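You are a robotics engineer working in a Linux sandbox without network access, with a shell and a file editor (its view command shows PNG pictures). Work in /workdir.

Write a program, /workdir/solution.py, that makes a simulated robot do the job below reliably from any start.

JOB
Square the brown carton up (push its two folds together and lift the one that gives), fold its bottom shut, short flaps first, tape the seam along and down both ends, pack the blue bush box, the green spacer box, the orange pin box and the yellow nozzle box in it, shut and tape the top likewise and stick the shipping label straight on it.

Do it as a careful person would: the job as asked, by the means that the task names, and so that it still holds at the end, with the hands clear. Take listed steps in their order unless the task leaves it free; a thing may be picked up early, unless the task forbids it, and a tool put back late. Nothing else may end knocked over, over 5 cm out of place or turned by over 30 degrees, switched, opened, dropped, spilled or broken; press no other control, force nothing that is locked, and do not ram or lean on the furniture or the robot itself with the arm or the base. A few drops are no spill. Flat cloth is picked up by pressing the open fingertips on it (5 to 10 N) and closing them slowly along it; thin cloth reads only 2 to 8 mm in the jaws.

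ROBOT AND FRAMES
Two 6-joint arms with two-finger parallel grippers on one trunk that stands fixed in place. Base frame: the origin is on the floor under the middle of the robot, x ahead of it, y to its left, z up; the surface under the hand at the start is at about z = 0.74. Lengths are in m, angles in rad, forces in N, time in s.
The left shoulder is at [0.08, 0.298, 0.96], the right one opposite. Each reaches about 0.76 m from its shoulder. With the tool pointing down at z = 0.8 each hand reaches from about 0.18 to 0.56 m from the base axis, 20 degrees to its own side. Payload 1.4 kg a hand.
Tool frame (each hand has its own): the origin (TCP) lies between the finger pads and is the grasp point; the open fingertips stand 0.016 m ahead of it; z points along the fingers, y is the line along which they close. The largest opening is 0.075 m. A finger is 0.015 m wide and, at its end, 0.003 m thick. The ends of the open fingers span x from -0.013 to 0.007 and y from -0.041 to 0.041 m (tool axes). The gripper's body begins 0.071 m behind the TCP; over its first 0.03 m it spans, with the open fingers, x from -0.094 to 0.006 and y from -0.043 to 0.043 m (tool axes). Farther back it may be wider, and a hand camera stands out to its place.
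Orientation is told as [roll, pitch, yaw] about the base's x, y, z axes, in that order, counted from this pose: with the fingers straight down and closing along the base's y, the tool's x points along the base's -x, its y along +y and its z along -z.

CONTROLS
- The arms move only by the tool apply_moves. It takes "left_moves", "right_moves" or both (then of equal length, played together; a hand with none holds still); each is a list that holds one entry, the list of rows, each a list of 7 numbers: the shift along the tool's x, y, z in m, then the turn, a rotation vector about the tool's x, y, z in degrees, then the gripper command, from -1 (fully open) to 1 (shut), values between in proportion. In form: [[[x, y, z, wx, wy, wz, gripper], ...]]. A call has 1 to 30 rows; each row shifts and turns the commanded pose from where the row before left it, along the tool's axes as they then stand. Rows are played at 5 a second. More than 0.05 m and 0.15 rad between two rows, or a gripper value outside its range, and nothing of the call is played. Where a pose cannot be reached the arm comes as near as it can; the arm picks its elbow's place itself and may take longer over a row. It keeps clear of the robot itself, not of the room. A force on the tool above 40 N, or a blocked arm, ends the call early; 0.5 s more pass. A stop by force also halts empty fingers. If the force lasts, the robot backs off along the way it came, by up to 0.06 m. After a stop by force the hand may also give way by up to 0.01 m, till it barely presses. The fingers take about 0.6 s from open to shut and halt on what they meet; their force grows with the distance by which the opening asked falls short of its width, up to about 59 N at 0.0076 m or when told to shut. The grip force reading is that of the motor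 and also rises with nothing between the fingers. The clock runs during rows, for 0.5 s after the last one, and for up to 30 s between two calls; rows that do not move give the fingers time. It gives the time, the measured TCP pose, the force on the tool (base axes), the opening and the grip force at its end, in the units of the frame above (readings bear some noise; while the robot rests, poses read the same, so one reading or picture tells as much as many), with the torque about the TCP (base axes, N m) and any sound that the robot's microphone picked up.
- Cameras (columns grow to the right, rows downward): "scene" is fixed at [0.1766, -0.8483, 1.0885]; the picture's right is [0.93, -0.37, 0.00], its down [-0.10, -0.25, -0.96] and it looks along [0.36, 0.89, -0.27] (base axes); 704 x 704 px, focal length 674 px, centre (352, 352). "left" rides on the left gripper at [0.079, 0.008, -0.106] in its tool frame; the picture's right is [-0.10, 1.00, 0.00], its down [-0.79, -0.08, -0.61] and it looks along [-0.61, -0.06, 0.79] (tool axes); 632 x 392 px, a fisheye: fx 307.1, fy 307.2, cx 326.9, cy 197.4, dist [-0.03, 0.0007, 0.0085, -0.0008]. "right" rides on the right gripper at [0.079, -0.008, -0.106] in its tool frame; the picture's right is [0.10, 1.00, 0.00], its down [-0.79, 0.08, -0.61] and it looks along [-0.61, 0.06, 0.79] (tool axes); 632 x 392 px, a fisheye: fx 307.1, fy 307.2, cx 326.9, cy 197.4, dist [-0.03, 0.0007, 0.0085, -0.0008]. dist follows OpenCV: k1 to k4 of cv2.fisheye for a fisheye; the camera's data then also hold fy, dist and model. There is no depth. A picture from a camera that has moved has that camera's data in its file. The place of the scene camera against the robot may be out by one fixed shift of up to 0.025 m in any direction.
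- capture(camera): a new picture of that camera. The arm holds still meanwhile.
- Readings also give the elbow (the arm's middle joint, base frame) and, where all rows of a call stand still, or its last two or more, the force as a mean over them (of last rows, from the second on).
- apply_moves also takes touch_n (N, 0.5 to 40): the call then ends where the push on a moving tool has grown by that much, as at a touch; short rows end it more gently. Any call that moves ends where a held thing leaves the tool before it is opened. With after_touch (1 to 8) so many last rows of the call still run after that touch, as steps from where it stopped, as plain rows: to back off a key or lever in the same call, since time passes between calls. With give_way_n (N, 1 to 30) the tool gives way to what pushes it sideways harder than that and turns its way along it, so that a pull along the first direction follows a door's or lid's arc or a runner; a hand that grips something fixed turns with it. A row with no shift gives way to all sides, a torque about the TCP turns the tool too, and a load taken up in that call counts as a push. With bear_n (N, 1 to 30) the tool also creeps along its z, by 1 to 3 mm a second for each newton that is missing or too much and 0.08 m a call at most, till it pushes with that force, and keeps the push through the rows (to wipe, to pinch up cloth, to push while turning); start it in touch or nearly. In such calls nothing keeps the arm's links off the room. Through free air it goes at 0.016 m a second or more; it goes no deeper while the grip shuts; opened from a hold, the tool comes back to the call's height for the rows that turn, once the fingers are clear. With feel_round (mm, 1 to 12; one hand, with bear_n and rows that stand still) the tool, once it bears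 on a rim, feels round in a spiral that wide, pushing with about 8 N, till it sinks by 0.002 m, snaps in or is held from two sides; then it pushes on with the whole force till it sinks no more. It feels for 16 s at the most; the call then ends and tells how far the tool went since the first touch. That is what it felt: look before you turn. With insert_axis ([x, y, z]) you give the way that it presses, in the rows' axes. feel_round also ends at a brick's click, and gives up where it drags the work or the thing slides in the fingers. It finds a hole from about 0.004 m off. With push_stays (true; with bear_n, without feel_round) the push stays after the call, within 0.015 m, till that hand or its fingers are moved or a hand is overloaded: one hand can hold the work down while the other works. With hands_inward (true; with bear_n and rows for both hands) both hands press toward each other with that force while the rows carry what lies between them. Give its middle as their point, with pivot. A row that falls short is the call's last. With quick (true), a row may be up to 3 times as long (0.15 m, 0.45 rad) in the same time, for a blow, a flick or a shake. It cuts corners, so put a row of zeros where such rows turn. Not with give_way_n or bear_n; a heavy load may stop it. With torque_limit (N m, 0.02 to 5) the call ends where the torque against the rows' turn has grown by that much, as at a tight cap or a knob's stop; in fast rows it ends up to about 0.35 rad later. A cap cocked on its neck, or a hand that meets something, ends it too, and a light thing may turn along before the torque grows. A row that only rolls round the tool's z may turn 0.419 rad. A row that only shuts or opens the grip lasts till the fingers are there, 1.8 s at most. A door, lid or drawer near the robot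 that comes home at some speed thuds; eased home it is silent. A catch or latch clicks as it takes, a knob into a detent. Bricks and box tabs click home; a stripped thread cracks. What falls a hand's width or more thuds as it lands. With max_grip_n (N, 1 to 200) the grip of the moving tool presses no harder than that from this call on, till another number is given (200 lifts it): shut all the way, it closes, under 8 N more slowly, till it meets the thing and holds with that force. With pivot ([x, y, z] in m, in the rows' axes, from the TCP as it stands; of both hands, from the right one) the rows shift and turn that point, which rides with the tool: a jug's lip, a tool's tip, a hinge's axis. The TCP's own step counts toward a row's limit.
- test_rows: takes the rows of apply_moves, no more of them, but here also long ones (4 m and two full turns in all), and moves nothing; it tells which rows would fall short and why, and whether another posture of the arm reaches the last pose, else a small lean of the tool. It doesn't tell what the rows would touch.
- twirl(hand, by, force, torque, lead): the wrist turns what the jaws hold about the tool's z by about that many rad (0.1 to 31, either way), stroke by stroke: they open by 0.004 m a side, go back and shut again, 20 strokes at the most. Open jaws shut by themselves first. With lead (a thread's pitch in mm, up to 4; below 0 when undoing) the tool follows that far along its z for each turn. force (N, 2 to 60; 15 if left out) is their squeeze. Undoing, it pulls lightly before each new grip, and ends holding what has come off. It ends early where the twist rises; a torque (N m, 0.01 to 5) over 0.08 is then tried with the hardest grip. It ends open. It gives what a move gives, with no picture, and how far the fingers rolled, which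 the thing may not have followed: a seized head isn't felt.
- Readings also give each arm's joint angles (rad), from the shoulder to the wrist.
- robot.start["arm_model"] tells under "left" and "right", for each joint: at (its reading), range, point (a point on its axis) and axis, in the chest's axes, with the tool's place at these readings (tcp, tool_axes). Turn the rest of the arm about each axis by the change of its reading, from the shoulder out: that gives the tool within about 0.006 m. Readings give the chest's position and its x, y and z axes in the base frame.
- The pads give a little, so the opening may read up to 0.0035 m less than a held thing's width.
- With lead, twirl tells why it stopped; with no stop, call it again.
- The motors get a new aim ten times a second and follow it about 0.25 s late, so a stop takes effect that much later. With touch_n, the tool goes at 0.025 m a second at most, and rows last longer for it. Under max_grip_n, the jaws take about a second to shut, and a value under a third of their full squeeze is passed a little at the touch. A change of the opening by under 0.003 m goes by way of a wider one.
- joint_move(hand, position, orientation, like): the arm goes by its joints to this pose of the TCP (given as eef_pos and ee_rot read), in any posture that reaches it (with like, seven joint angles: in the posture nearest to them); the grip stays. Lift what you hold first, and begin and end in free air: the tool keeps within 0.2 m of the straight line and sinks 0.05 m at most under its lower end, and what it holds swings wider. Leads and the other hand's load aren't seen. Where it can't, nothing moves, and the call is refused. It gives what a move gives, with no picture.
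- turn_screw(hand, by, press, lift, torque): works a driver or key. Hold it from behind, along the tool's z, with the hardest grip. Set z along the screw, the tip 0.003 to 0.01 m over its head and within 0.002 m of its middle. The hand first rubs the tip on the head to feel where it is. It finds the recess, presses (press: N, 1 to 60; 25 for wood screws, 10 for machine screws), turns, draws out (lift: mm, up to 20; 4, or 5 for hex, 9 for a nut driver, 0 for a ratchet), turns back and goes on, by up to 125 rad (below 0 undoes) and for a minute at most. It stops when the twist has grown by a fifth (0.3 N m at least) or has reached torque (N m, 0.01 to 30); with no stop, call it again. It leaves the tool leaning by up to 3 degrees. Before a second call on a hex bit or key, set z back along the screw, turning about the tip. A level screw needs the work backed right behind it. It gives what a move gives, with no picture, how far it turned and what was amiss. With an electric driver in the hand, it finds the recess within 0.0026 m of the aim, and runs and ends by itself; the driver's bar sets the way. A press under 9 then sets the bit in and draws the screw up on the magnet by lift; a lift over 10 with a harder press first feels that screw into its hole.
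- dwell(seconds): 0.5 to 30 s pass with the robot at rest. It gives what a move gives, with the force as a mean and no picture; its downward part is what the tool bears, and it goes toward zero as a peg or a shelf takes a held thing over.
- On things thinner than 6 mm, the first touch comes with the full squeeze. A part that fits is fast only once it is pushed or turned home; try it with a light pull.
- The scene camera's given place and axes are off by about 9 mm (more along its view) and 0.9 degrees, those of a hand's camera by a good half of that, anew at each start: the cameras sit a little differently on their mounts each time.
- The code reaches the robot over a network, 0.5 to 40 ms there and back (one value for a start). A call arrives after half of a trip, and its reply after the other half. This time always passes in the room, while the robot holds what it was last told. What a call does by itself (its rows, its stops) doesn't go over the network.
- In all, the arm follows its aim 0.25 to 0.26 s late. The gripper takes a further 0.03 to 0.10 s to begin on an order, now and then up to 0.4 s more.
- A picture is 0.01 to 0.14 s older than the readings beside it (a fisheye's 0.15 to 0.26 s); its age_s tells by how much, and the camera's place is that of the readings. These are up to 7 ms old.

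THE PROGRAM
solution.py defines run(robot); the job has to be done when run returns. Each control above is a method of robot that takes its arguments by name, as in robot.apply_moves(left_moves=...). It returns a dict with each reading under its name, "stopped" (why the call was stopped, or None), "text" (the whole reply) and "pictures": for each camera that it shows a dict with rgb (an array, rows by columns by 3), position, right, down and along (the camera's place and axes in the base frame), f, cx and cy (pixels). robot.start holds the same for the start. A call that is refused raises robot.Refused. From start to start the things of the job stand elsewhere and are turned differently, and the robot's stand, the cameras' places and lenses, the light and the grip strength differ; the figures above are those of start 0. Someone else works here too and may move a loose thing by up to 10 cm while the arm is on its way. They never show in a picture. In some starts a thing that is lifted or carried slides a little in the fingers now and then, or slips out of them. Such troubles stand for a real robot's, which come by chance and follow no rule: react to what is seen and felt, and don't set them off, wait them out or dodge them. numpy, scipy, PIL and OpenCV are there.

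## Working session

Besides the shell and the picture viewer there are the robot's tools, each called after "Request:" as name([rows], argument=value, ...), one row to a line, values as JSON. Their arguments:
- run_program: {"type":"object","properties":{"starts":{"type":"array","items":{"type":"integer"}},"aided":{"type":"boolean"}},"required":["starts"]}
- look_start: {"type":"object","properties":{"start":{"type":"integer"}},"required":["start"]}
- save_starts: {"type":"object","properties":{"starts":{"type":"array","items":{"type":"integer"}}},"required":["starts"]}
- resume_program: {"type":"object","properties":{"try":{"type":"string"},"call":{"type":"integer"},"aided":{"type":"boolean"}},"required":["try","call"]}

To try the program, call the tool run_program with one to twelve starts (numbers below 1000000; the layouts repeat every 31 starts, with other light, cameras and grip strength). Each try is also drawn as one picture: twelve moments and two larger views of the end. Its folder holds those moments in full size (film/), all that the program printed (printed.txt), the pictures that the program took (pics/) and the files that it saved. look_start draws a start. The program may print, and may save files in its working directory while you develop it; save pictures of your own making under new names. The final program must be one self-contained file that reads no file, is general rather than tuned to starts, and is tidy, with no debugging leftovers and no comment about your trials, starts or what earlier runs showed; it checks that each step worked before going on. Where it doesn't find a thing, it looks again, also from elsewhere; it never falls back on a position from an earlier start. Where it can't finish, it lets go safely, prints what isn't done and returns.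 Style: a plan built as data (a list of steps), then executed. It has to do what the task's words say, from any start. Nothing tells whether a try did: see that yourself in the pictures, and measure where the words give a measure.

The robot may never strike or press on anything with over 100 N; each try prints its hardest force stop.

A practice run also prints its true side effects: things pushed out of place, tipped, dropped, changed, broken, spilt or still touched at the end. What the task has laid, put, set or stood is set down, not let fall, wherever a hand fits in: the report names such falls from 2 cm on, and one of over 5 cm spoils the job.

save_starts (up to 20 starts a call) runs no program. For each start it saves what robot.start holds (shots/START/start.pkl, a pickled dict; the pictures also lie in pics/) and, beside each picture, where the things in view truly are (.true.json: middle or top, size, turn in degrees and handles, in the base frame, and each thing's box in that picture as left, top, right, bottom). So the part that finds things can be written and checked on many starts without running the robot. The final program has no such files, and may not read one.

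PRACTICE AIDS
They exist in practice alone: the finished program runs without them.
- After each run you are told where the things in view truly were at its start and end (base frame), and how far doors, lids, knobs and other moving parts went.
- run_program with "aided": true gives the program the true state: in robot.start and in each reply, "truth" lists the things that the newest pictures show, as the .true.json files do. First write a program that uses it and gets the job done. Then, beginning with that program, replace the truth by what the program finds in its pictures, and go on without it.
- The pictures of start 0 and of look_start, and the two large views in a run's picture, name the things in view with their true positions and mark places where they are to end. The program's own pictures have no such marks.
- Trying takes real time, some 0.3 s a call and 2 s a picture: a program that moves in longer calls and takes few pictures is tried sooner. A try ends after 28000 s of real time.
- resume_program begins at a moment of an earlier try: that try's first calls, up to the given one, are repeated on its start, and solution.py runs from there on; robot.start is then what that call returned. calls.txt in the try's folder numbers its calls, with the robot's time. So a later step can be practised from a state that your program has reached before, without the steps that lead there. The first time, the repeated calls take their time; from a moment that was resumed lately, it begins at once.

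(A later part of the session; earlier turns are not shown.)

```bash
cd /workdir; cat src/a_motion.py src/d_things.py src/k_tape.py
```

```text
from functools import lru_cache, partial
from itertools import islice, product

import cv2
import numpy as np
from scipy import ndimage
from scipy.optimize import least_squares
from scipy.spatial.transform import Rotation

HANDS = ("left", "right")
SIDE = {"left": 1.0, "right": -1.0}
TABLE = 0.74
EX, EY, EZ = np.eye(3)
DOWN = np.diag([-1.0, 1.0, -1.0])
OPENING = 0.075
WRIST = np.array([-0.044, 0.0, -0.1663])
UPPER_ARM, FOREARM, WRIST_LINK, BEND = 0.264, 0.2522, 0.074, 0.24
JOINT_RANGE = np.array([[-2.58, 2.58], [-1.536, 2.059], [0.035, 3.054],
                        [-1.536, 1.536], [0.035, 3.107], [-2.059, 2.059]])
STIFFNESS = np.array([325.0, 320.0, 320.0, 13.5, 13.5, 11.0])
TIP = np.array([0.0, 0.0, 0.016])
CAMERA = np.array([0.079, 0.0, -0.106])


class Failed(Exception):
    """A step could not be done."""


def vec(*values):
    return np.array(values, float)


def unit(v):
    v = np.asarray(v, float)
    return v / np.linalg.norm(v)


def turn(axis, degrees):
    return cv2.Rodrigues(unit(axis) * np.radians(degrees))[0]


def sin(degrees):
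    return np.sin(np.radians(degrees))


def cos(degrees):
    return np.cos(np.radians(degrees))


def rotvec(matrix):
    return Rotation.from_matrix(matrix).as_rotvec()


def wrap(degrees, period=360.0):
    return (degrees + period / 2) % period - period / 2


class Pose:
    """A rigid placement; `a @ b` chains placements or maps points."""

    def __init__(self, p=(0, 0, 0), R=None):
        self.p = np.array(p, float)
        self.R = np.eye(3) if R is None else np.array(R, float)

    def __matmul__(self, other):
        if isinstance(other, Pose):
            return Pose(self.p + self.R @ other.p, self.R @ other.R)
        return np.asarray(other, float) @ self.R.T + self.p

    def inv(self):
        return Pose(-self.R.T @ self.p, self.R.T)

    def moved(self, shift):
        return Pose(self.p + shift, self.R)

    def ahead(self, distance):
        return self.moved(self.R[:, 2] * distance)

    def turned(self, axis, degrees, about=None):
        about = self.p if about is None else np.asarray(about, float)
        R = turn(axis, degrees)
        return Pose(about + R @ (self.p - about), R @ self.R)

    def toward(self, other, share):
        step = Rotation.from_rotvec(share * rotvec(self.R.T @ other.R)).as_matrix()
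        return Pose(self.p + share * (other.p - self.p), self.R @ step)

    def apart(self, other):
        return np.linalg.norm(other.p - self.p), np.linalg.norm(rotvec(self.R.T @ other.R))

    @property
    def yaw(self):
        return np.degrees(np.arctan2(self.R[1, 0], self.R[0, 0]))


def tool_axes(along, closing):
    """Tool orientation with the fingers pointing `along` and tool y near `closing`."""
    z = unit(along)
    y = unit(np.asarray(closing, float) - z * np.dot(closing, z))
    return np.column_stack([np.cross(y, z), y, z])


def hanging(yaw=0.0, lean=0.0):
    """Fingers down, tips leaning ahead by `lean`, the whole turned by `yaw`."""
    return turn(EZ, yaw) @ turn(EY, -lean) @ DOWN


def shoulder(hand):
    return vec(0.06, 0.3 * SIDE[hand], 0.96)


def bearing(hand, point):
    d = np.asarray(point)[:2] - shoulder(hand)[:2]
    return np.degrees(np.arctan2(d[1], d[0]))


def arm_posture(hand, pose):
    """Joint angles, room left to the nearest joint end (rad) and the arm's joint points."""
    wrist = pose @ WRIST
    d = wrist - shoulder(hand)
    azimuth = np.arctan2(d[1], d[0])
    out = vec(np.cos(azimuth), np.sin(azimuth), 0)
    across = vec(-out[1], out[0], 0)
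    z = pose.R[:, 2]
    swing = np.arcsin(np.clip(z @ across, -1, 1))
    pitch = np.arctan2(z[2], z @ out)
    link = out * np.cos(pitch) + EZ * np.sin(pitch)
    normal = np.cross(across, link)
    roll = np.arctan2(np.cross(normal, pose.R[:, 0]) @ z, normal @ pose.R[:, 0])
    root = shoulder(hand) + 0.02 * out
    end = wrist - WRIST_LINK * link
    r, h = (end - root) @ out, (end - root)[2]
    cosine = (r * r + h * h - UPPER_ARM ** 2 - FOREARM ** 2) / (2 * UPPER_ARM * FOREARM)
    elbow = np.arccos(np.clip(cosine, -1, 1))
    rise = np.arctan2(h, r) + np.arctan2(FOREARM * np.sin(elbow), UPPER_ARM + FOREARM * np.cos(elbow))
    q = vec(-SIDE[hand] * azimuth, np.pi / 2 - rise, elbow + BEND, rise - elbow - pitch - BEND,
            np.pi / 2 + SIDE[hand] * swing, -SIDE[hand] * roll)
    room = min(np.min(q - JOINT_RANGE[:, 0]), np.min(JOINT_RANGE[:, 1] - q), 2.0 * (0.985 - cosine))
    joints = [root, root + UPPER_ARM * (out * np.cos(rise) + EZ * np.sin(rise)), end, wrist]
    return q, room, joints


def arm_pose(hand, q):
    """The tool pose at the given joint angles."""
    lean = np.degrees(np.pi - q[1] - q[2] - q[3])
    R = hanging(np.degrees(-SIDE[hand] * q[0]), lean)
    out = turn(EZ, np.degrees(-SIDE[hand] * q[0])) @ EX
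    wrist = shoulder(hand) + 0.02 * out + WRIST_LINK * R[:, 2]
    for length, rise in ((UPPER_ARM, np.pi / 2 - q[1]), (FOREARM, np.pi / 2 - q[1] - q[2] + BEND)):
        wrist += length * (out * np.cos(rise) + EZ * np.sin(rise))
    R = R @ turn(EX, -SIDE[hand] * np.degrees(q[4] - np.pi / 2)) @ turn(EZ, -SIDE[hand] * np.degrees(q[5]))
    return Pose(wrist - R @ WRIST, R)


def joint_room(hand, pose):
    return arm_posture(hand, pose)[1]


def twists(hand, q):
    """How the tool shifts and turns with each joint."""
    pose = arm_pose(hand, q)
    others = [arm_pose(hand, q + step) for step in 1e-5 * np.eye(6)]
    return np.array([np.r_[other.p - pose.p, rotvec(other.R @ pose.R.T)] for other in others]) / 1e-5


def reachable_angles(hand, pose, offsets=0.0):
    """Joint readings for the pose, turned as little as need be about the fingertips."""
    q = arm_posture(hand, pose)[0]
    low, high = JOINT_RANGE[:, 0] + vec(0.02, 0.02, 0.42, 0.02, 0.02, 0.02), JOINT_RANGE[:, 1] - 0.02
    if np.all((q - offsets > low) & (q - offsets < high)):
        return q - offsets

    def misses(angles):
        other = arm_pose(hand, angles + offsets)
        return np.r_[other @ TIP - pose @ TIP, 0.03 * rotvec(pose.R.T @ other.R)]

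    return least_squares(misses, np.clip(q - offsets, low + 0.01, high - 0.01), bounds=(low, high), max_nfev=15).x


def loaded(hand, pose, force, at=None, moment=(0, 0, 0)):
    """The pose to command so that the soft arm stands at `pose` while it exerts a force at a point."""
    q = reachable_angles(hand, pose)
    lever = (pose @ TIP if at is None else at) - pose.p
    return arm_pose(hand, q + twists(hand, q) @ np.r_[force, np.cross(lever, force) + moment] / STIFFNESS)


def fingertip(point, axes, across=0.0):
    """The tool pose that puts the fingers' end, `across` off their middle, on a point."""
    return Pose(point - axes @ (TIP + across * EY), axes)


def chain(start, end, count):
    return np.linspace(start, end, count)


@lru_cache(maxsize=64)
def gripper_balls(gap):
    """Balls (x, y, z, radius in tool axes) that fill the gripper and its camera."""
    balls = [chain((-0.044, 0, -0.10, 0.031), (-0.044, 0, -0.166, 0.033), 4),
             chain((-0.01, 0, -0.135, 0.008), (0.07, 0, -0.128, 0.008), 6), [(0.09, 0, -0.118, 0.017)]]
    balls += [chain((-0.08, y, -0.071, 0.015), (-0.008, y, -0.071, 0.015), 4) for y in (-0.03, 0, 0.03)]
    for side in (-1, 1):
        for x, z, r in ((-0.002, 0.013, 0.003), (-0.007, 0.004, 0.004), (0.001, 0.004, 0.004), (-0.012, -0.008, 0.005),
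                        (0, -0.008, 0.006), (-0.025, -0.023, 0.007), (-0.003, -0.024, 0.009), (-0.005, -0.043, 0.012),
                        (-0.04, -0.04, 0.01), (-0.065, -0.05, 0.008), (-0.086, -0.055, 0.008)):
            balls.append([(x, side * (gap / 2 + r), z, r)])
    return np.vstack(balls)


def carried(pose, balls):
    return np.c_[pose @ balls[:, :3], balls[:, 3]]


def arm_balls(hand, pose, gap):
    """Balls (base frame) that fill the whole arm."""
    root, elbow, end, wrist = arm_posture(hand, pose)[2]
    motor = unit(np.cross(wrist - end, np.cross(EZ, root - shoulder(hand))))
    bend = unit(np.cross(end - elbow, np.cross(EZ, root - shoulder(hand))))
    links = ((wrist, end, 0.036, 3), (wrist + 0.04 * motor, wrist + 0.07 * motor, 0.034, 2),
             (end, elbow + 0.06 * bend, 0.036, 8), (elbow, root, 0.042, 7))
    return np.vstack([carried(pose, gripper_balls(gap))] + [chain((*a, r), (*b, r), n) for a, b, r, n in links])


def ball_gap(some, others):
    return np.min(np.linalg.norm(some[:, None, :3] - others[:, :3], axis=2) - some[:, None, 3] - others[:, 3])


def body_gap(hand, pose, balls):
    """How far balls that ride with the tool keep from the trunk and their own upper arm."""
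    root, elbow, *_ = arm_posture(hand, pose)[2]
    body = [chain((*root, 0.06), (*elbow, 0.05), 6), chain((0.02, -0.3, 0.96, 0.09), (0.02, 0.3, 0.96, 0.09), 10)]
    return ball_gap(carried(pose, balls), np.vstack(body))


class Arms:
    """Turns true tool poses into the rows that the robot plays, allowing for the joints' offsets."""

    def __init__(self, robot):
        self.robot = robot
        self.last = robot.start
        self.offsets = {h: np.zeros(6) for h in HANDS}
        self.sent = {h: self.reading(h) for h in HANDS}
        self.gap = {h: self.width(h) for h in HANDS}
        self.heard = ""

    def reading(self, hand):
        R = Rotation.from_euler("xyz", self.last[hand + "_ee_rot"]).as_matrix()
        return Pose(self.last[hand + "_eef_pos"], R @ DOWN)

    def corrected(self, hand, pose):
        return arm_pose(hand, arm_posture(hand, pose)[0] + self.offsets[hand])

    def pose(self, hand):
        return self.corrected(hand, self.reading(hand))

    def aim(self, hand):
        return self.corrected(hand, self.sent[hand])

    def width(self, hand):
        return self.last[hand + "_gripper_width"]

    def force(self, hand):
        return np.array(self.last.get(hand + "_mean force", self.last[hand + "_contact_force"]))

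    def play(self, legs, speed=0.2, spin=40.0, **options):
        """Each leg names a pose and/or a gap ("left_gap") per hand, and may set speed, spin or rows.

        Returns why the move ended early, or None."""
        hands = [h for h in HANDS if any(h in leg or h + "_gap" in leg for leg in legs)]
        at, gap = {h: self.aim(h) for h in hands}, dict(self.gap)
        track = []
        for leg in legs:
            count = leg.get("rows", 1)
            for h in hands:
                far, angle = at[h].apart(leg.get(h, at[h]))
                count = max(count, far / min(0.046, leg.get("speed", speed) / 5),
                            angle / min(0.14, np.radians(leg.get("spin", spin)) / 5))
                gap[h] = leg.get(h + "_gap", gap[h])
            for share in np.linspace(0, 1, int(np.ceil(count - 1e-6)) + 1)[1:]:
                poses = {h: arm_pose(h, reachable_angles(h, at[h].toward(leg.get(h, at[h]), share), self.offsets[h]))
                         for h in hands}
                before = track[-1][0] if track else self.sent
                parts = 1 + int(max(np.max(before[h].apart(poses[h]) / vec(0.0495, 0.149)) for h in hands))
                track += [({h: before[h].toward(poses[h], (i + 1) / parts) for h in hands}, dict(gap))
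                          for i in range(parts)]
            at = {h: leg.get(h, at[h]) for h in hands}
        self.heard = ""
        for first in range(0, len(track), 30):
            rows, sent = {h: [] for h in hands}, dict(self.sent)
            for poses, gaps in track[first:first + 30]:
                for h in hands:
                    step = sent[h].inv() @ poses[h]
                    grip = float(np.clip(1 - 2 * gaps[h] / OPENING, -1, 1))
                    rows[h].append([*step.p.tolist(), *np.degrees(rotvec(step.R)).tolist(), grip])
                    sent[h], self.gap[h] = poses[h], gaps[h]
            self.last = self.robot.apply_moves(**{h + "_moves": [rows[h]] for h in hands}, **options)
            self.sent = sent
            self.heard += " ".join(line for line in self.last["text"].splitlines() if "heard" in line)
            if self.last["stopped"] or "out of reach" in self.last["text"]:
                self.sent.update({h: self.reading(h) for h in hands})
                return self.last["stopped"] or "out of reach"
        return None

    def go(self, hand, *poses, gap=None, **options):
        legs = [{hand: pose} for pose in poses]
        if gap is not None:
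            legs[0][hand + "_gap"] = gap
        return self.play(legs, **options)

    def lag(self, hand, pose):
        return np.linalg.norm(self.pose(hand) @ TIP - pose @ TIP)

    def follow(self, legs, force=9.0, **options):
        """Play the legs one by one, each time aiming further by what the arms gave way, up to about `force`."""
        most = force * vec(0.5, 0.6, 0.4, 0.24, 0.18, 0.1) / STIFFNESS
        for leg in legs:
            further = {}
            for h in set(HANDS) & set(leg):
                give = arm_posture(h, self.aim(h))[0] - arm_posture(h, self.pose(h))[0]
                further[h] = arm_pose(h, reachable_angles(h, leg[h]) + np.clip(0.9 * give, -most, most))
            trouble = self.play([{**leg, **further}], **options)
            if trouble or any(self.lag(h, leg[h]) > 0.025 for h in further):
                return trouble or "held up"
        return None

    def swing(self, *goals, **options):
        """Free move through the given legs along straight lines in joint space."""
        at, legs = {h: arm_posture(h, self.aim(h))[0] for h in HANDS}, []
        for goal in goals:
            ends = {h: reachable_angles(h, goal[h]) for h in HANDS if h in goal}
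            count = 1 + int(max(np.abs(q - at[h]).max() for h, q in ends.items()) / 0.1)
            legs += [{**goal, **{h: arm_pose(h, at[h] + (q - at[h]) * (i + 1) / count) for h, q in ends.items()}}
                     for i in range(count)]
            at.update(ends)
        return self.play(legs, speed=0.3, spin=42.0, **options)


BOXES = {"blue": (0.080, 0.050, 0.038), "green": (0.080, 0.045, 0.034),
         "orange": (0.075, 0.040, 0.030), "yellow": (0.070, 0.045, 0.036)}
LONG, SHORT, FLAP, BOARD = 0.24, 0.17, 0.086, 0.0035
HINGE = 0.047
HALF_LONG, HALF_SHORT = LONG / 2 + BOARD, SHORT / 2 + BOARD
HALF_TUBE = HINGE + BOARD + FLAP
HALF_FLAT = 0.207
LABEL = (-0.057, 0.057, -0.038, 0.038)
FEEDER = (-0.027, 0.083, -0.06, 0.06, 0.0, 0.075)
BIN = (-0.118, 0.118, -0.075, 0.075, 0.0, 0.125)
HANDLE = (-0.059, 0.069, -0.009, 0.009, -0.018, 0.013)
HUB, ROLLER = vec(0.13, 0.025, 0.0), vec(0.235, -0.033, 0.0)
GUN_HEIGHT = 0.029
WORKTOP = (0.15, 0.88, -0.85, 0.6)
LOOSE = (0.05, 0.05, 30.0)


def grown(area, margin):
    return tuple(vec(*area[:4]) + margin * vec(-1, 1, -1, 1))


def quads(first, count):
    return [tuple(range(4 * i, 4 * i + 4)) for i in range(first, first + count)]


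def finger_shape(hand):
    sections = ((0.016, -0.003, 0.007, 0.0031), (-0.003, -0.019, 0.0042, 0.0081), (-0.04, -0.0424, 0.013, 0.0126))
    corners = np.array([(x, side * (OPENING / 2 + y), z) for side in (-1, 1) for z, back, front, thick in sections
                        for x, y in ((back, 0), (front, 0), (front, thick))])
    faces = [(0, 1, 2), (9, 10, 11)] + [(i, i + 1, i + 4, i + 3) for i in (0, 1, 3, 4, 9, 10, 12, 13)]
    return Shape(lambda _: corners, [("dark", faces)], (), (), hand)


def flat_shape(values):
    """The flat carton about its middle: the folds run along x, the one that gives lies at -y."""
    profile = ((0.2045, 0.002), (0.2045, 0.005), (0.035, 0.0115), (-0.2065, 0.0115), (-0.2065, 0.008), (-0.035, 0.002))
    corners = np.array([(x, y, z) for x in (-0.1375, 0.1375) for y, z in profile])
    faces = [tuple(range(6)), tuple(range(6, 12))] + [(i, i + 1, i + 7, i + 6) for i in range(4)]
    return Shape(lambda v: placed(*v) @ corners, [("card", faces)], values, LOOSE)


def flat_layers():
    area = (-HALF_TUBE, HALF_TUBE, -HALF_FLAT, HALF_FLAT)
    return [("card", 0.01, 1, area), ("card", 0.01, -0.5, grown(area, 0.04), area)]


def box_area(size):
    return -size[0] / 2, size[0] / 2, -size[1] / 2, size[1] / 2


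def box_outline(name, size):
    """Corners and parts of a box; one that lies the right way up shows its white label."""
    corners = np.vstack([block(*box_area(size), 0, size[2]), rectangle(*grown(box_area(size), -0.006), size[2])])
    return corners, [(name, BLOCK_FACES)] + [("white", quads(2, 1))] * (size == BOXES[name])


def box_shape(name, size, floor, values):
    corners, parts = box_outline(name, size)
    return Shape(lambda v: placed(*v, floor) @ corners, parts, values, LOOSE)


def box_layers(name, size, floor):
    area, z = box_area(size), size[2] + floor - TABLE
    inner = grown(area, -0.007)
    return [(name, z, 2, area, grown(area, -0.006)), (name, z, -1, inner), ("white", z, 0.5, inner),
            (name, z, -0.5, grown(area, 0.02), grown(area, 0.004))]


def gun_corners():
    hub = [HUB + turn(EZ, a) @ vec(0.038, 0, 0.022) for a in range(0, 360, 20)]
    return np.vstack([block(*HANDLE), hub])


GUN_PARTS = [("red", BLOCK_FACES + [tuple(range(8, 26))])]


def gun_shape(values):
    corners = gun_corners()
    return Shape(lambda v: placed(*v, TABLE + GUN_HEIGHT) @ corners, GUN_PARTS, values, LOOSE)


def gun_layers():
    hub = (HUB[0], HUB[0], HUB[1], HUB[1])
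    return [("red", 0.045, 1, HANDLE[:4]), ("red", 0.055, 1, grown(hub, 0.028)),
            ("tape", 0.05, 0.5, grown(hub, 0.05), grown(hub, 0.036))]


def feeder_shape(values):
    """The feeder about the middle of its label, whose free end points along -x."""
    corners = np.vstack([block(*FEEDER), rectangle(*LABEL, FEEDER[5])])
    return Shape(lambda v: placed(*v) @ corners, [("dark", BLOCK_FACES), ("white", quads(2, 1))], values, LOOSE)


def feeder_layers():
    top, on_top = FEEDER[5], (FEEDER[0], *LABEL[1:])
    return [("white", top, 1, LABEL), ("dark", top, 1.5, FEEDER[:4], on_top)]


def bin_layers():
    return [("blue", 0.02, 1, BIN[:4]), ("blue", 0.11, 1, BIN[:4]), ("blue", 0.07, -0.5, grown(BIN, 0.02), BIN[:4])]


def carton_corners(shear, upper, lower):
    """The erected carton about its middle: walls and flaps in the order -x, -y, +x, +y."""
    across = vec(np.sin(np.radians(shear)), np.cos(np.radians(shear)), 0)
    ring = [a * HALF_LONG * EX + b * HALF_SHORT * across for a, b in ((-1, 1), (-1, -1), (1, -1), (1, 1))]
    corners = []
    for i, (a, b) in enumerate(zip(ring, np.roll(ring, -1, 0))):
        along, rise = unit(b - a), (HINGE + BOARD * (i % 2)) * EZ
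        inward = np.cross(EZ, along)
        corners += [a - rise, b - rise, b + rise, a + rise]
        a, b = a + BOARD * along, b - BOARD * along
        for end, angle in ((1, np.radians(upper[i])), (-1, np.radians(lower[i]))):
            flap = FLAP * (np.sin(angle) * inward + end * np.cos(angle) * EZ)
            corners += [p + end * rise for p in (a, b, b + flap, a + flap)]
    return np.array(corners)


def carton_shape(values, resting, height, upper, lower, shear=0.0, shear_spread=5.0, flap_spread=5.0):
    """The carton turned by `resting` with its middle `height` over the table.

    Its numbers are x, y, yaw, the shear and the angles of the four upper and the four lower flaps."""
    def build(v):
        return (placed(*v[:3]) @ Pose(height * EZ, resting)) @ carton_corners(v[3], v[4:8], v[8:])

    spread = (*LOOSE, shear_spread, *np.broadcast_to(flap_spread, 4), 2, 2, 2, 2)
    return Shape(build, [("card", quads(0, 12))], (*values, shear, *upper, *lower), spread)


PLAIN_GRIP = Pose((0.035, 0, -0.008), hanging(0, 30))
TAPING_GRIP = Pose((0.04, 0, -0.008), hanging(180, -15))
GUN_WEIGHT, GUN_MIDDLE = 5.0 * EZ, vec(0.1, 0.01, 0)
GUN_GAP = 0.05
GUN_BALLS = np.vstack([chain((-0.045, 0, 0, 0.016), (0.06, 0, 0, 0.016), 5),
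                       [(*(HUB + turn(EZ, a) @ vec(0.03, 0, 0)), 0.026) for a in range(0, 360, 45)],
                       *(chain((0.185, 0, z, 0.013), (*ROLLER[:2], z, 0.013), 3) for z in (-0.013, 0.013))])
ROLLER_RADIUS = 0.012
END, TOP = HALF_LONG + ROLLER_RADIUS, 2 * BOARD + ROLLER_RADIUS

# The roller's way: along the seam, height, the gun's tilt, and its push along the seam and upward.
UP_FAR_END = ((END + 0.03, 0.03, 10, 0, 0), (END + 0.025, -0.06, 3, 0, 0), (END, -0.06, 3, 0, 0),
              *((END, z, 3, -5, 0) for z in (-0.06, -0.06, -0.045, -0.03, -0.015, -0.003)),
              (END + 0.003, 0.005, 3, 0, 0), (END, TOP + 0.015, 10, 0, 0), (0.115, TOP + 0.015, 15, 0, 0))
ALONG_SEAM = ((0.115, TOP, 15, 0, 0), *((u, TOP, 15, 0, -5) for u in np.linspace(0.115, -0.005, 7)))
DOWN_NEAR_END = (*((u, TOP, tilt, 0, -5) for u, tilt in np.linspace((-0.025, 20), (-0.115, 45), 6)),
                 (-0.125, TOP + 0.008, 48, 0, 0), (-END - 0.012, TOP, 52, 0, 0), (-END - 0.008, -0.008, 55, 0, 0),
                 *((-END, z, 58, 5, 0) for z in (-0.008, -0.02, -0.035, -0.05, -0.062)))
TEAR_OFF = ((-END - 0.02, -0.06, 45, 0, 0), (-END - 0.05, -0.02, 20, 0, 0), (-END - 0.03, 0.08, 20, 0, 0))


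def gun_frame(place, lift=0.0):
    return place.moved((GUN_HEIGHT + lift) * EZ)


def bearing_gun(gun, grip, push=(0, 0, 0)):
    """What to command so that the gun stands at its pose while its roller pushes."""
    return loaded("right", gun @ grip, GUN_WEIGHT + push, gun @ ROLLER, np.cross(gun.R @ (GUN_MIDDLE - ROLLER), GUN_WEIGHT))


def gun_on(carton, along, z, tilt):
    """The gun with its roller over the seam, the handle leading toward the near end by `tilt`."""
    R = turn(EY, -tilt) @ np.column_stack([-EZ, EX, -EY])
    return carton @ Pose(vec(along, 0, z) - R @ ROLLER, R)


def holds_gun(job):
    return 0.011 < job.arms.width("right") < 0.022


def gun_rest(bench):
    """A place near the gun's own where it can be taken the way round that taping needs."""
    obstacles = bench.obstacles("gun", "handle", "table", "carton") + [standing_block(bench.work, 0.035)]
    home = bench.gun_home

    def merit(place):
        gun = gun_frame(place)
        reach = min(joint_room("right", (gun @ grip).moved(z * EZ)) for grip in (PLAIN_GRIP, TAPING_GRIP) for z in (0, 0.06))
        room = min(thing.clearance(carried(gun, GUN_BALLS)) for thing in obstacles)
        shift, angle = home.apart(place)
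        return min(reach, 0.2) + 5 * min(room, 0.03, place.p[0] - bench.edge) - 0.5 * shift - 0.03 * angle

    return max((placed(home.p[0] + x, home.p[1] + y, home.yaw + angle) for angle in range(0, 91, 10)
                for x in (0, -0.03, 0.03) for y in (0, -0.04, -0.08, 0.04)), key=merit)


def take_gun(job, grip):
    arms, bench = job.arms, job.bench
    for _ in range(5):
        planned = bench.gun
        if grip is TAPING_GRIP and joint_room("right", gun_frame(planned) @ grip) < 0.05:
            shift_gun(job, gun_rest(bench))
            continue
        job.travel("right", backed_off(gun_frame(planned) @ grip, 0.09), GUN_GAP)
        bench.gun = job.find("gun", "right", planned)
        gun = gun_frame(bench.gun)
        if np.all(np.less(arms.aim("right").apart(backed_off(gun @ grip, 0.09)), (0.02, 0.15))):
            if not arms.go("right", backed_off(gun @ grip, 0.05), gun @ grip, speed=0.1):
                arms.play([{"right_gap": 0.0, "rows": 5}], max_grip_n=200)
            if holds_gun(job):
                arms.go("right", *(bearing_gun(gun.moved(z * EZ), grip) for z in (0, 0.012)), speed=0.08)
            if holds_gun(job):
                bench.gun, job.loads["right"] = None, carried(grip.inv(), GUN_BALLS)
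                return
            arms.play([{"right_gap": GUN_GAP, "rows": 3}, {"right": backed_off(gun @ grip, 0.07)}])
    raise Failed("the tape gun cannot be taken")


def lay_gun(job, place, grip):
    """Lower the gun, which hangs over its place, and let go."""
    pose = gun_frame(place) @ grip
    job.arms.play([{"right": bearing_gun(gun_frame(place, z), grip)} for z in (0.012, 0)]
                  + [{"right": pose, "rows": 3}, {"right_gap": GUN_GAP, "rows": 4}, {"right": backed_off(pose, 0.09)}], speed=0.1)
    job.bench.gun, job.loads["right"] = place, None


def shift_gun(job, place):
    take_gun(job, PLAIN_GRIP)
    lay_gun(job, place, PLAIN_GRIP)


def roll_tape(job, way, grip, shift):
    """Lead the roller along its way, making up for what it lags or is pushed aside; returns that allowance."""
    arms, carton = job.arms, job.bench.standing
    for along, z, tilt, ahead, up in way:
        gun, push = gun_on(carton, along, z, tilt), carton.R @ vec(ahead, 0, up)
        across = np.eye(3) - np.outer(push, push) / max(push @ push, 1)
        shift = across @ shift
        if arms.go("right", bearing_gun(gun.moved(shift), grip, push), speed=0.06) or not holds_gun(job):
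            raise Failed("the tape gun was held up")
        shift = np.clip(shift + 0.7 * (gun @ ROLLER - arms.pose("right") @ grip.inv() @ ROLLER), -0.025, 0.025)
    return shift


def tape_seam(job):
    arms, carton = job.arms, job.bench.standing
    grip = TAPING_GRIP
    take_gun(job, grip)
    job.travel("right", bearing_gun(gun_on(carton, *UP_FAR_END[0][:3]), grip))
    shift = roll_tape(job, UP_FAR_END + ALONG_SEAM, grip, np.zeros(3))
    hold = carton @ fingertip(vec(0.03, 0.058, 2 * BOARD), hanging(-60, 45))
    arms.play([{"left": straddle(carton)}, {"left": straddle(carton, 0.04)}, {"left": straddle(carton, 0.06, 0.11), "left_gap": 0.0},
               {"left": hold.ahead(-0.08)}, {"left": hold.ahead(-0.03)}, {"left": hold},
               {"left": loaded("left", hold, -10 * EZ)}], speed=0.12)
    roll_tape(job, DOWN_NEAR_END + TEAR_OFF, grip, shift)
```

```bash
cd /workdir; cat src/e_poses.py src/f_bench.py src/g_job.py src/j_flaps.py src/z_plan.py
```

```text
CRADLE_GAP = 0.014
CLAMP_GAP = 0.05


def cradle_gap(hand, angle):
    return CRADLE_GAP if angle < 30 else {"left": 0.002, "right": 0.032}[hand]


def cradle(hand, tube, angle=0.0, off=0.0, up=0.0):
    """The slightly open fingers round a fold of the lying carton, whose end walls stand at `angle`.

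    With the inner finger resting on the flat carton, the outer one's tip is level with the fold's hinge,
    where a push opens it best. `tube` is the middle of the wall on the table."""
    if hand == "left":
        tilt = np.interp(angle, (0, 4, 22, 45), (18, 26, 40, 32))
        tip = vec(0, LONG / 2 + 0.006 * (angle >= 30), 0.003)
    else:
        tilt, depth = np.interp(angle, (0, 4, 30), (17, 25, 38)), np.interp(angle, (22, 60, 90), (0, 0.004, 0.012))
        slope, beyond = max(angle, 90 - tilt), np.interp(angle, (22, 45), (0, BOARD))
        fold = vec(0, -LONG / 2, BOARD) + turn(EX, -max(angle, 2)) @ vec(0, -SHORT, -beyond)
        tip = fold + vec(0, depth * cos(slope) / sin(slope), -depth)
    axes = turn(EX, -SIDE[hand] * tilt) @ hanging(0, 3 + 14 * sin(min(angle, 90)) * (hand == "right"))
    return tube @ fingertip(tip + vec(0, SIDE[hand] * off, up), axes, SIDE[hand] * cradle_gap(hand, angle) / 2)


def clamp(hand, middle, half, pitch, slant):
    """Both fingertips on a wall `half` beside `middle`, turned by `pitch` about the line between the hands."""
    inward, ahead = -SIDE[hand] * EY, vec(sin(pitch), 0, -cos(pitch))
    axes = tool_axes(sin(slant) * inward + cos(slant) * ahead, np.cross(ahead, inward))
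    return middle @ fingertip(-half * inward, axes)


def watching(hand, target, place):
    """The pose at `place` from which the hand's camera sees the target clear of the fingers, and how poorly."""
    yaw = np.degrees(np.arctan2(*(target - place)[1::-1]))
    for lean in range(-10, 80, 4):
        pose = Pose(place, hanging(yaw, lean))
        x, _, along = pose.inv() @ target - CAMERA
        if -x < 0.42 * along and joint_room(hand, pose) > 0.1:
            return pose, abs(0.38 + x / along)
    return pose, np.inf


def box_grips(size, ways):
    """For each (lean, roll, skew, shift) and either end: its cost, the pose that takes a box and how it then sits."""
    grips = []
    for (lean, roll, skew, shift), end in product(ways, (0, 180)):
        tip = vec(shift + 0.01 * sin(lean), 0, max(0.013, size[2] - 0.02) + 0.006 * sin(lean) ** 2)
        take = fingertip(tip + 0.01 * abs(sin(roll)) * EZ, turn(EZ, skew) @ turn(EX, roll) @ hanging(0, lean))
        cost = abs(lean - 22) / 20 + (roll / 12) ** 2 + (skew / 15) ** 2 + (shift / 0.015) ** 2
        grips.append((cost, placed(0, 0, end, 0) @ take, fingertip(tip, hanging(0, lean))))
    return sorted(grips, key=lambda grip: grip[0])


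PACKING_WAYS = tuple(product((22, 30), (0, -10, 10, -18, 18), (0, -18, 18), (0, -0.012)))
ANY_WAYS = tuple(product((-10, 5, 22, 35, 45, 52, 57), (0, -10, 10, -20, 20), (0, -20, 20), (0, 0.012, -0.012, -0.022)))


def backed_off(pose, distance):
    """The pose drawn back and up within the plane between the fingers."""
    up = unit(EZ - pose.R[:, 1] * pose.R[2, 1])
    return pose.moved(distance * unit(up - pose.R[:, 2]))


class Block:
    """A cuboid to keep clear of."""

    def __init__(self, pose, bounds):
        self.pose, self.bounds = pose, vec(*bounds)
        self.local = pose.inv()

    def clearance(self, balls):
        at = self.local @ balls[:, :3]
        beyond = np.maximum(self.bounds[::2] - at, at - self.bounds[1::2])
        return np.min(np.linalg.norm(np.maximum(beyond, 0), axis=1) + np.minimum(beyond.max(1), 0) - balls[:, 3])

    def rim(self):
        """Points round its sides, as balls without size."""
        corners = rectangle(*self.bounds[:5])
        points = np.linspace(corners, np.roll(corners, 1, 0), 4, endpoint=False).reshape(-1, 3) + 0.005 * EZ
        return np.c_[self.pose @ points, np.zeros(len(points))]


def box_block(place, size):
    return Block(place, (*box_area(size), 0, size[2]))


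def flat_block(place):
    return Block(place, (-HALF_TUBE, HALF_TUBE, -HALF_FLAT, HALF_FLAT, 0, 0.012))


def standing_block(place, spare=0.0, height=0.19):
    return Block(placed(*place.p[:2], place.yaw), (*grown(box_area((2 * HALF_LONG, 2 * HALF_SHORT)), spare), 0, height))


def tube_of(flat):
    return flat.moved(flat.R @ EY * (HALF_FLAT - LONG / 2 - 0.002))


def flat_of(tube):
    return tube.moved(tube.p - tube_of(tube).p)


class Bench:
    """What is known of the table and the things on it, and where there is room."""

    def __init__(self):
        self.edge = self.end = None
        self.bin = self.feeder = self.gun = self.gun_home = self.flat = None
        self.boxes, self.sizes = {}, dict(BOXES)
        self.carton = self.lying = self.standing = None
        self.bottom_down, self.shear = False, 0.0
        self.squaring = self.work = None

    def stand(self, place):
        """Note where the carton stands: the middle of its upper opening, x along its length."""
        self.standing, self.carton = place, standing_block(place, 0.004, place.p[2] + FLAP + 0.004 - TABLE)

    def named(self):
        found = {"table": Block(Pose(), (self.edge, 1.5, -1, 1, 0, TABLE - 0.003)),
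                 "stand": Block(Pose(), (-0.3, 0.16, -0.4, 0.4, 0, 0.88)),
                 "board": Block(Pose((self.edge + 0.455, 0, TABLE), turn(EY, 25)), (0, 0.1, -0.6, 0.3, 0, 0.4)),
                 "bin": Block(self.bin, BIN), "feeder": Block(self.feeder, FEEDER),
                 "label": Block(self.feeder, (*LABEL, FEEDER[5] - 0.01, FEEDER[5])),
                 "rolls": Block(placed(*self.gun_home.p[:2], 0), (-0.06, 0.22, -0.3, -0.1, 0, 0.05)),
                 "gun": self.gun and Block(self.gun, (HUB[0] - 0.05, 0.19, -0.045, 0.08, 0, 0.058)),
                 "handle": self.gun and Block(self.gun, (HANDLE[0], 0.25, -0.04, 0.01, 0, 0.05)),
                 "carton": self.carton}
        found.update({name: box_block(place, self.sizes[name]) for name, place in self.boxes.items()})
        return found

    def obstacles(self, *skip):
        return [thing for name, thing in self.named().items() if thing and name not in skip]

    def fixtures(self):
        return self.obstacles("table", "carton", *BOXES)

    def choose_places(self):
        """Pick where the carton is squared up, and where it is folded, taped and packed."""
        fixed, x = self.fixtures(), max(0.39, self.edge + 0.12)

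        def squaring_room(tube):
            hands = [margin(h, cradle(h, tube, off=0.012), CRADLE_GAP, fixed) for h in HANDS]
            hands += [max(margin(h, clamp(h, tube.moved(0.11 * EZ), HALF_LONG + 0.03, 60, slant), CLAMP_GAP, fixed)
                          for slant in (40, 55)) for h in HANDS]
            rims = [chain((-HALF_TUBE, y, z, 0), (HALF_TUBE, y, z, 0), 8)
                    for y, z in ((-0.3, 0.01), (0.12, 0.01), (0.19, 0.07), (0.24, 0.12))]
            swept = carried(tube, np.vstack(rims))
            rooms = np.minimum(hands + [thing.clearance(swept) for thing in fixed], 0.025)
            return rooms.sum() + 3 * rooms.min() - 0.05 * np.hypot(*(tube.p[:2] - (x + 0.02, -0.17))) - 2e-4 * abs(tube.yaw)

        self.squaring = max((placed(x + ahead, y, yaw) for ahead in (-0.02, 0, 0.02) for yaw in (-14, -7, 0, 7)
                             for y in np.arange(-0.24, 0, 0.02)), key=squaring_room)

        def work_room(place):
            rim = standing_block(place).rim() + (0, 0, 0.04, 0)
            near = min(thing.clearance(rim) for thing in fixed)
            stretch = np.linalg.norm((place.p - shoulder("left"))[:2])
            return min(near, 0.05) - max(stretch - 0.54, 0) - 0.2 * abs(place.p[1] + 0.12) - 0.1 * abs(place.p[0] - x)

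        self.work = max((placed(x + ahead, y, -28) for ahead in (-0.01, 0) for y in np.arange(-0.16, -0.04, 0.01)),
                        key=work_room)

    def work_space(self):
        """The room that the carton will sweep."""
        swept = [standing_block(self.work, 0.03)]
        if self.flat:
            goal, stood = flat_of(self.squaring), self.squaring.turned(EZ, -90)
            swept += [flat_block(self.flat.toward(goal, share)) for share in (0.3, 0.6)]
            swept += [flat_block(goal.moved(0.045 * goal.R[:, 1]))]
            swept += [standing_block(stood.toward(self.work, share), 0.015) for share in (0, 0.3, 0.6, 0.8)]
        return swept

    def grasps(self, hand, name, place, ways, obstacles):
        """Yield the ways to take a box, best first: the pose, the gap and how the box then sits."""
        width = self.sizes[name][1]
        for _, take, hold in box_grips(self.sizes[name], ways):
            pose = place @ take
            if joint_room(hand, pose) > 0.08:
                for gap in (min(OPENING, width + 0.026), width + 0.015):
                    if all(clearance(hand, backed_off(pose, d), gap, obstacles) > 0.003 for d in (0, 0.03, 0.07)):
                        yield pose, gap, hold
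                        break

    def well_placed(self, name, place, spare=0.0):
        """Whether a box there is out of the carton's way and can later be taken for packing."""
        rim = box_block(place, self.sizes[name]).rim()
        if min(zone.clearance(rim) for zone in self.work_space()) < spare:
            return False
        obstacles = self.obstacles("carton", name) + [standing_block(self.work, 0.01)]
        return any(self.grasps("left", name, place, PACKING_WAYS[:1] if spare else PACKING_WAYS, obstacles))

    def parking_places(self, name):
        """Yield free places for a box, handiest first."""
        others = self.obstacles("table", name)
        spots = product(np.arange(self.edge + 0.045, 0.62, 0.0125), np.arange(-0.05, self.end - 0.035, 0.0125))
        for x, y in sorted(spots, key=lambda s: np.hypot(s[0] - self.edge - 0.07, s[1] - self.end + 0.04)):
            for yaw in (0, -30, -60):
                place = placed(x, y, yaw)
                rim = box_block(place, self.sizes[name]).rim()
                if min(thing.clearance(rim) for thing in others) > 0.022 and self.well_placed(name, place, 0.01):
                    yield place

    def relay_places(self):
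        """Places on the flat carton where the right hand can leave a box for the left."""
        return [placed(*(self.flat @ vec(x, y, 0))[:2], yaw, TABLE + 0.01)
                for y in (0.14, 0.11) for x in (-0.03, 0.02, 0.07) for yaw in (0, 15, 30)]

    def route_for(self, name, hand):
        """A grasp of the box and a place where that hand can set it down, or None."""
        obstacles = self.obstacles(name)
        places = list(islice(self.parking_places(name), 60)) if hand == "left" else self.relay_places()
        for pose, gap, hold in self.grasps(hand, name, self.boxes[name], ANY_WAYS, obstacles):
            for place in places:
                if all(margin(hand, backed_off(place @ hold, d), self.sizes[name][1] + 0.014, obstacles) > 0.006
                       for d in (0.004, 0.05)):
                    return (pose, gap, hold), place
        return None


def clearance(hand, pose, gap, obstacles):
    balls = arm_balls(hand, pose, round(gap, 3))
    return min([thing.clearance(balls) for thing in obstacles] + [body_gap(hand, pose, gripper_balls(0.0))])


def margin(hand, pose, gap, obstacles):
    """The lesser of the clearance and the room in the joints, a radian counting as 0.1 m."""
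    return min(0.1 * joint_room(hand, pose), clearance(hand, pose, gap, obstacles))


# Place, yaw, lean and roll of the left and the right hand for each pair of survey pictures.
SURVEY = (((0.27, 0.26, 1.0, 0, 0, 0), (0.27, -0.14, 1.0, 0, 0, 0)),
          ((0.29, 0.07, 1.0, -10, 0, 0), (0.32, -0.51, 1.0, 0, 5, 0)),
          ((0.42, 0.2, 0.98, -75, 0, 0), (0.42, -0.32, 0.98, 75, 0, 0)),
          ((0.5, 0.1, 0.96, -25, 20, 0), (0.5, -0.2, 0.96, 15, 20, 0)),
          ((0.36, 0.0, 0.94, 60, 10, 0), (0.38, -0.3, 0.94, -70, 10, 0)),
          ((0.4, 0.12, 0.95, -10, 10, -35), (0.4, -0.28, 0.95, 0, 10, 35)))


def resting(hand):
    return Pose((0.27, 0.33 * SIDE[hand], 1.02), hanging(-15 * SIDE[hand], 15))


def steepest(profile, first):
    """Where a profile, sampled from `first` on, rises most."""
    return first + CELL * (np.argmax(np.convolve(profile, np.repeat((1, -1), 8), "valid")) + 7.5)


class Job:
    """The robot with what it knows; moves it through free air and finds things."""

    def __init__(self, robot):
        self.arms = Arms(robot)
        self.sight = Sight(self.arms)
        self.bench = Bench()
        self.loads = dict.fromkeys(HANDS)

    def balls(self, hand, pose):
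        balls = arm_balls(hand, pose, round(max(self.arms.gap[hand], self.arms.width(hand)), 3))
        return balls if self.loads[hand] is None else np.vstack([balls, carried(pose, self.loads[hand])])

    def route(self, hand, goal):
        """The poses by way of which the hand gets to the goal with most room."""
        obstacles, other = self.bench.obstacles(), HANDS[hand == "left"]
        other_arm = self.balls(other, self.arms.aim(other))

        def room(q):
            pose = arm_pose(hand, q)
            balls = self.balls(hand, pose)
            own = min(body_gap(hand, pose, part) for part in (gripper_balls(0.0), self.loads[hand]) if part is not None)
            return np.array([thing.clearance(balls) for thing in obstacles] + [ball_gap(balls, other_arm) - 0.01, own])

        def lifted(pose, up, back):
            return reachable_angles(hand, pose.moved(up * EZ - back * turn(EZ, bearing(hand, pose.p)) @ EX))

        ways = ((0, 0), (0.06, 0), (0.13, 0.02), (0.05, 0.09), (0.22, 0.05), (0.16, 0.14), (0.32, 0.1))
        stops = [lifted(pose, *way) for pose in (self.arms.aim(hand), goal) for way in ways]
        first, last = 0, len(ways)
        at_ends = [room(stops[first]), room(stops[last])]

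        @lru_cache(maxsize=None)
        def lack(a, b):
            worst = 0.0
            for q in np.linspace(stops[a], stops[b], 2 + int(np.abs(stops[a] - stops[b]).max() / 0.07)):
                wanted = [np.minimum(rooms - 0.002 + 0.05 * np.abs(q - stops[end]).max(), 0.025)
                          for rooms, end in zip(at_ends, (first, last))]
                worst = max(worst, np.max(np.minimum(*wanted) - room(q)))
            return worst

        best = None
        for a, b in sorted(product(range(last), range(last, 2 * last)), key=sum):
            short = max(lack(first, a), lack(a, b), lack(b, last))
            if best is None or short < best[0] - 0.001:
                best = (short, a, b)
            if short < 0.001:
                break
        return [arm_pose(hand, stops[i]) for i in best[1:] if i not in (first, last)] + [goal]

    def travel(self, hand, goal, gap=None):
        legs = [{hand: pose} for pose in self.route(hand, goal)]
        if gap is not None:
            legs[-1][hand + "_gap"] = gap
        return self.arms.swing(*legs)

    def go_and_see(self, hand, target, distance, elsewhere=False):
        """Bring the hand to where its camera has a good view of the target."""
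        now, other = self.arms.aim(hand).p, HANDS[hand == "left"]
        obstacles, other_arm = self.bench.obstacles(), self.balls(other, self.arms.aim(other))
        choices = []
        for radius, aside, z in product((0.2, 0.28, 0.36, 0.44), (0, 20, -20, 40, -40, 60, -60), (-0.04, 0.03, 0.1)):
            place = shoulder(hand) + turn(EZ, bearing(hand, target) + aside) @ vec(radius, 0, z)
            pose, poor = watching(hand, target, place)
            poor += 3 * abs(np.linalg.norm(pose @ CAMERA - target) - distance) + 2 * max(0, 0.05 - SIDE[hand] * place[1])
            choices.append((poor - z + elsewhere * (np.linalg.norm(place - now) < 0.11), pose))
        for _, pose in sorted(choices, key=lambda choice: choice[0]):
            balls = self.balls(hand, pose)
            if min(thing.clearance(balls) for thing in obstacles) > 0.03 and ball_gap(balls, other_arm) > 0.05:
                return self.travel(hand, pose)
        return None

    def pattern(self, name, floor=TABLE):
        """What to search for: layers, the shape to fit, the yaws to try and the least score."""
        if name in BOXES:
            size = self.bench.sizes[name]
            return box_layers(name, size, floor), partial(box_shape, name, size, floor), range(0, 180, 12), 0.25
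        return {"flat": (flat_layers(), flat_shape, range(-60, 61, 5), 0.4),
                "gun": (gun_layers(), gun_shape, range(-180, 180, 6), 0.25),
                "feeder": (feeder_layers(), feeder_shape, range(-90, 91, 8), 0.2)}[name]

    def spot(self, name, views, near=None):
        """The thing's shape as the views show it, or None."""
        layers, shape_at, yaws, least = self.pattern(name, TABLE if near is None else near.p[2])
        span = 0.13 + 1.42 * max(np.abs(layer[3]).max() for layer in layers)
        region = WORKTOP if near is None else grown(np.repeat(near.p[:2], 2), span)
        values, score = search([v for v in views if v.name in HANDS], layers, region, yaws)
        shape = shape_at(values)
        self.sight.fit(views, [shape])
        return shape if score > least and shape.agreement > 0.35 else None

    def find(self, name, hand, near):
        """Where the thing is: looks from where the hand stands, then from further back."""
        views = []
        for distance in (None, 0.28, 0.34, 0.4):
            if distance:
                self.go_and_see(hand, near.p, distance, elsewhere=True)
            views += self.sight.look(hand)
            shape = self.spot(name, views[-1:], near) or (distance and self.spot(name, views))
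            if shape:
                return placed(*shape.values, near.p[2])
        raise Failed(f"the {name} {'box ' * (name in BOXES)}is not to be seen")


def survey(job):
    """Look the table over, learn how the cameras and joints are off, and find everything."""
    arms, sight, bench = job.arms, job.sight, job.bench
    views = []
    for pair in SURVEY:
        poses = {h: Pose(p[:3], turn(EX, p[5]) @ hanging(*p[3:5])) for h, p in zip(HANDS, pair)}
        arms.swing({**poses, "left_gap": OPENING, "right_gap": OPENING})
        views += sight.look(*HANDS)
    arms.swing({h: resting(h) for h in HANDS})
    scene, fingers = sight.look("scene"), [finger_shape(h) for h in HANDS]
    sight.fit(views, fingers, (30, 15, 6, 3), learn=True)
    values, _ = search(views, flat_layers(), WORKTOP, range(-60, 61, 5))
    sight.fit(views + scene, fingers + [flat_shape(values)], (30, 15, 8, 4), learn=True)
    for view in views + scene:
        sight.hide_arms(view)
    shapes = {name: job.spot(name, views) for name in ("flat", "gun", "feeder", *BOXES)}
    for hand, y in (("left", 0.3), ("left", 0.05), ("right", -0.55), ("right", -0.25)):
        if not all(shapes.values()):
            arms.swing({hand: watching(hand, vec(0.6, y, TABLE), vec(0.4, y, 1.02))[0]})
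            views += sight.look(hand)
            arms.swing({hand: resting(hand)})
            shapes = {name: shape or job.spot(name, views[-1:]) or job.spot(name, views) for name, shape in shapes.items()}
    if not all(shapes.values()):
        raise Failed("not found: " + ", ".join(name for name in shapes if not shapes[name]))
    sight.fit(views + scene, fingers + list(shapes.values()), (8, 4, 3), learn=True)
    bench.flat, bench.feeder = shapes["flat"].place, shapes["feeder"].place
    bench.gun = bench.gun_home = shapes["gun"].place
    bench.boxes = {name: shapes[name].place for name in BOXES}
    bench.carton = flat_block(bench.flat)
    bench.bin = placed(*search(views, bin_layers(), WORKTOP, range(-20, 21, 10))[0])
    bench.edge = steepest(evidence(views, "white", level_grid((0.15, 0.45, -0.6, 0.3), TABLE)).mean(0), 0.15)
    strip = level_grid((bench.edge + 0.01, bench.edge + 0.15, 0.25, 0.65), TABLE)
    bench.end = steepest(-evidence(views, "white", strip).mean(1), 0.25)
    bench.choose_places()


HOLD = (-0.098, 82)
CREASING = ((-0.063, -0.018, 22), (-0.073, -0.035, 18), (-0.085, -0.048, 13), (-0.096, -0.053, 8))


def pinch(carton, along, lean, angle=0.0, side=1):
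    """The fingers on the top edge of a long flap (side 1: the left one) that is folded in by `angle`."""
    pose = Pose((along, side * (HALF_SHORT - BOARD / 2), 0.076), hanging(0, lean))
    return carton @ pose.turned(EX, side * angle, (0, side * SHORT / 2, BOARD))


def flap_contact(angle, radius):
    """How far inward of its hinge and above it a fingertip lies on the outside of a flap."""
    return radius * sin(angle) - 0.0065 * cos(angle), radius * cos(angle) + 0.004 * sin(angle)


def on_short_flap(carton, hand, angle, shear=0.0):
    """The left hand on the near short flap or the right on the far one, so that their pushes lessen the shear."""
    inward, z = flap_contact(angle, 0.059)
    axes = hanging(0, 30) if hand == "left" else turn(EY, np.interp(angle, (20, 70), (0, 6))) @ hanging(85, 31)
    y = -0.012 - SIDE[hand] * (0.0015 * shear + np.interp(angle, (12, 36), (0.007, 0.002)))
    return carton @ fingertip(vec(SIDE[hand] * (inward - LONG / 2), y, z), axes)


def on_right_flap(carton, angle):
    inward, z = flap_contact(angle, np.interp(angle, (45, 90), (0.064, 0.055)))
    return carton @ fingertip(vec(-0.02, inward - SHORT / 2, BOARD + z), turn(EX, 45) @ hanging(0, 10))


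def straddle(carton, z=0.0075, y=0.0):
    """The open left hand astride the near end of the seam."""
    return carton @ fingertip(vec(-0.09, y, z), hanging(0, np.interp(carton.p[2], (0.84, 0.92), (35, 55))))


def take_flap(job, along, lean, side=1):
    """Pinch a long flap with the left hand."""
    arms, bench = job.arms, job.bench
    for _ in range(4):
        planned = bench.standing
        job.travel("left", pinch(planned, along, lean, 0, side).moved(0.05 * EZ), 0.045)
        angle = find_carton(job)[2 + side]
        if planned.apart(bench.standing)[0] < 0.02:
            pose = pinch(bench.standing, along, lean, angle, side)
            arms.play([{"left": pose.moved(0.04 * EZ)}, {"left": pose}, {"left_gap": 0.0, "rows": 4}], speed=0.1)
            if 0.001 < arms.width("left") < 0.007:
                return
            arms.play([{"left_gap": 0.045, "rows": 3}, {"left": pose.moved(0.05 * EZ)}])
    raise Failed("the carton's flap cannot be pinched")


def steer(job):
    """Lead the open carton by a flap to where it is worked on."""
    arms, bench = job.arms, job.bench
    for _ in range(5):
        start = bench.standing
        goal = placed(*bench.work.p[:2], bench.work.yaw, start.p[2])
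        if np.all(np.less(start.apart(goal), (0.015, 0.09))):
            return

        def track(grip):
            return [pinch(bench.standing.toward(goal, share), *grip[:2], 0, grip[2]) for share in np.linspace(0, 1, 7)]

        grips = [(along, lean, side) for side in (1, -1) for along in (-0.04, -0.075) for lean in (25, 40, 55, 10)]
        grip = best_of("left", grips, lambda g: [pose.moved(0.02 * EZ) for pose in track(g)], bench.fixtures(), enough=0.015)
        job.travel("right", resting("right"))
        take_flap(job, *grip)
        way = track(grip)
        arms.play([{"left": pose} for pose in way] + [{"left_gap": 0.045, "rows": 3}, {"left": way[-1].moved(0.05 * EZ)}],
                  speed=0.1, spin=30)
        bench.stand(goal)
        find_carton(job)
    raise Failed("the carton cannot be brought to its place")


def fold_short_flaps(job):
    """Fold both at once, so that the pushes balance; crease the near one so that it stays, and hold the far one."""
    arms, bench = job.arms, job.bench
    for _ in range(4):
        carton = bench.standing
        for h in HANDS:
            job.travel(h, on_short_flap(carton, h, -25).moved(0.05 * EZ), 0.0)
        find_carton(job)
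        if carton.apart(bench.standing)[0] < 0.015:
            break
    carton = bench.standing
    legs = [{h: on_short_flap(carton, h, angle, bench.shear) for h in HANDS} for angle in (-25, *range(0, 100, 12))]
    if arms.follow(legs, speed=0.08):
        raise Failed("the short flaps do not fold")
    down = [{"left": carton @ fingertip(vec(along, 0.005, z), hanging(0, lean))} for along, z, lean in CREASING]
    arms.follow(down + [{**down[-1], "rows": 30}], 5.0, speed=0.08)
    arms.play(down[::-1] + [{"left": legs[-1]["left"].moved(carton.R @ vec(-0.015, 0.02, 0.11))}], speed=0.1)


def fold_long_flaps(job):
    """Trap the short flaps under the left one and fold the right one, then the left; the left hand stays on both."""
    arms, bench = job.arms, job.bench
    arms.go("left", pinch(bench.standing, *HOLD).moved(0.045 * EZ), gap=0.045)
    find_carton(job, (90, 0, 90, 0))
    carton = bench.standing
    hold, push = partial(pinch, carton, *HOLD), partial(on_right_flap, carton)
    arms.play([{"left": hold().moved(0.04 * EZ)}, {"left": hold()}, {"left_gap": 0.0, "rows": 4}], speed=0.1)
    arms.follow([{"left": hold(angle)} for angle in (10, 20, 28, 28)], speed=0.1)
    out = arms.pose("right").moved(0.115 * EZ)
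    arms.go("right", out, push(-30).moved(0.06 * EZ), push(-25), speed=0.12)
    arms.follow([{"left": hold(angle)} for angle in (38, 48, 56)], speed=0.1)
    arms.follow([{"left": hold(np.interp(angle, (20, 50), (56, 34))), "right": push(angle)}
                 for angle in (0, 10, 20, 30, 45, 60, 75, 90)], speed=0.08)
    arms.go("right", loaded("right", push(92), -10 * EZ))
    arms.play([{"left": hold(30)}, {"left_gap": 0.03, "rows": 2}, {"left": hold(30).ahead(-0.04).moved(0.01 * EZ)},
               {"left": straddle(carton, 0.125, 0.03)}, {"left_gap": OPENING, "rows": 2}], speed=0.1)
    contacts = [flap_contact(angle, 0.05) for angle in (10, 30, 45, 60, 75, 88)]
    arms.follow([{"left": straddle(carton, BOARD + z, 0.049 - inward)} for inward, z in contacts], speed=0.1)
    arms.go("left", loaded("left", straddle(carton), -12 * EZ))
    arms.go("right", push(90), push(90).moved(carton.R @ vec(0, -0.04, 0.06)))


def fold_flaps(job):
    steer(job)
    fold_short_flaps(job)
    fold_long_flaps(job)


PLAN = [
    ("look the table over", survey),
    ("make room for the carton", make_room),
    ("square the carton up", square_up),
    ("stand it bottom up", stand_bottom_up),
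    ("bring it to the working place", steer),
    ("fold the bottom shut", fold_flaps),
    ("tape the bottom", tape_seam),
]


def run(robot):
    job = Job(robot)
    for number, (_, step, *details) in enumerate(PLAN):
        try:
            step(job, *details)
        except (Failed, robot.Refused) as trouble:
            print(f"Stopped: {trouble}.")
            print("Not done: " + "; ".join(title for title, *_ in PLAN[number:]) + ".")
            return
    print("Done.")
```

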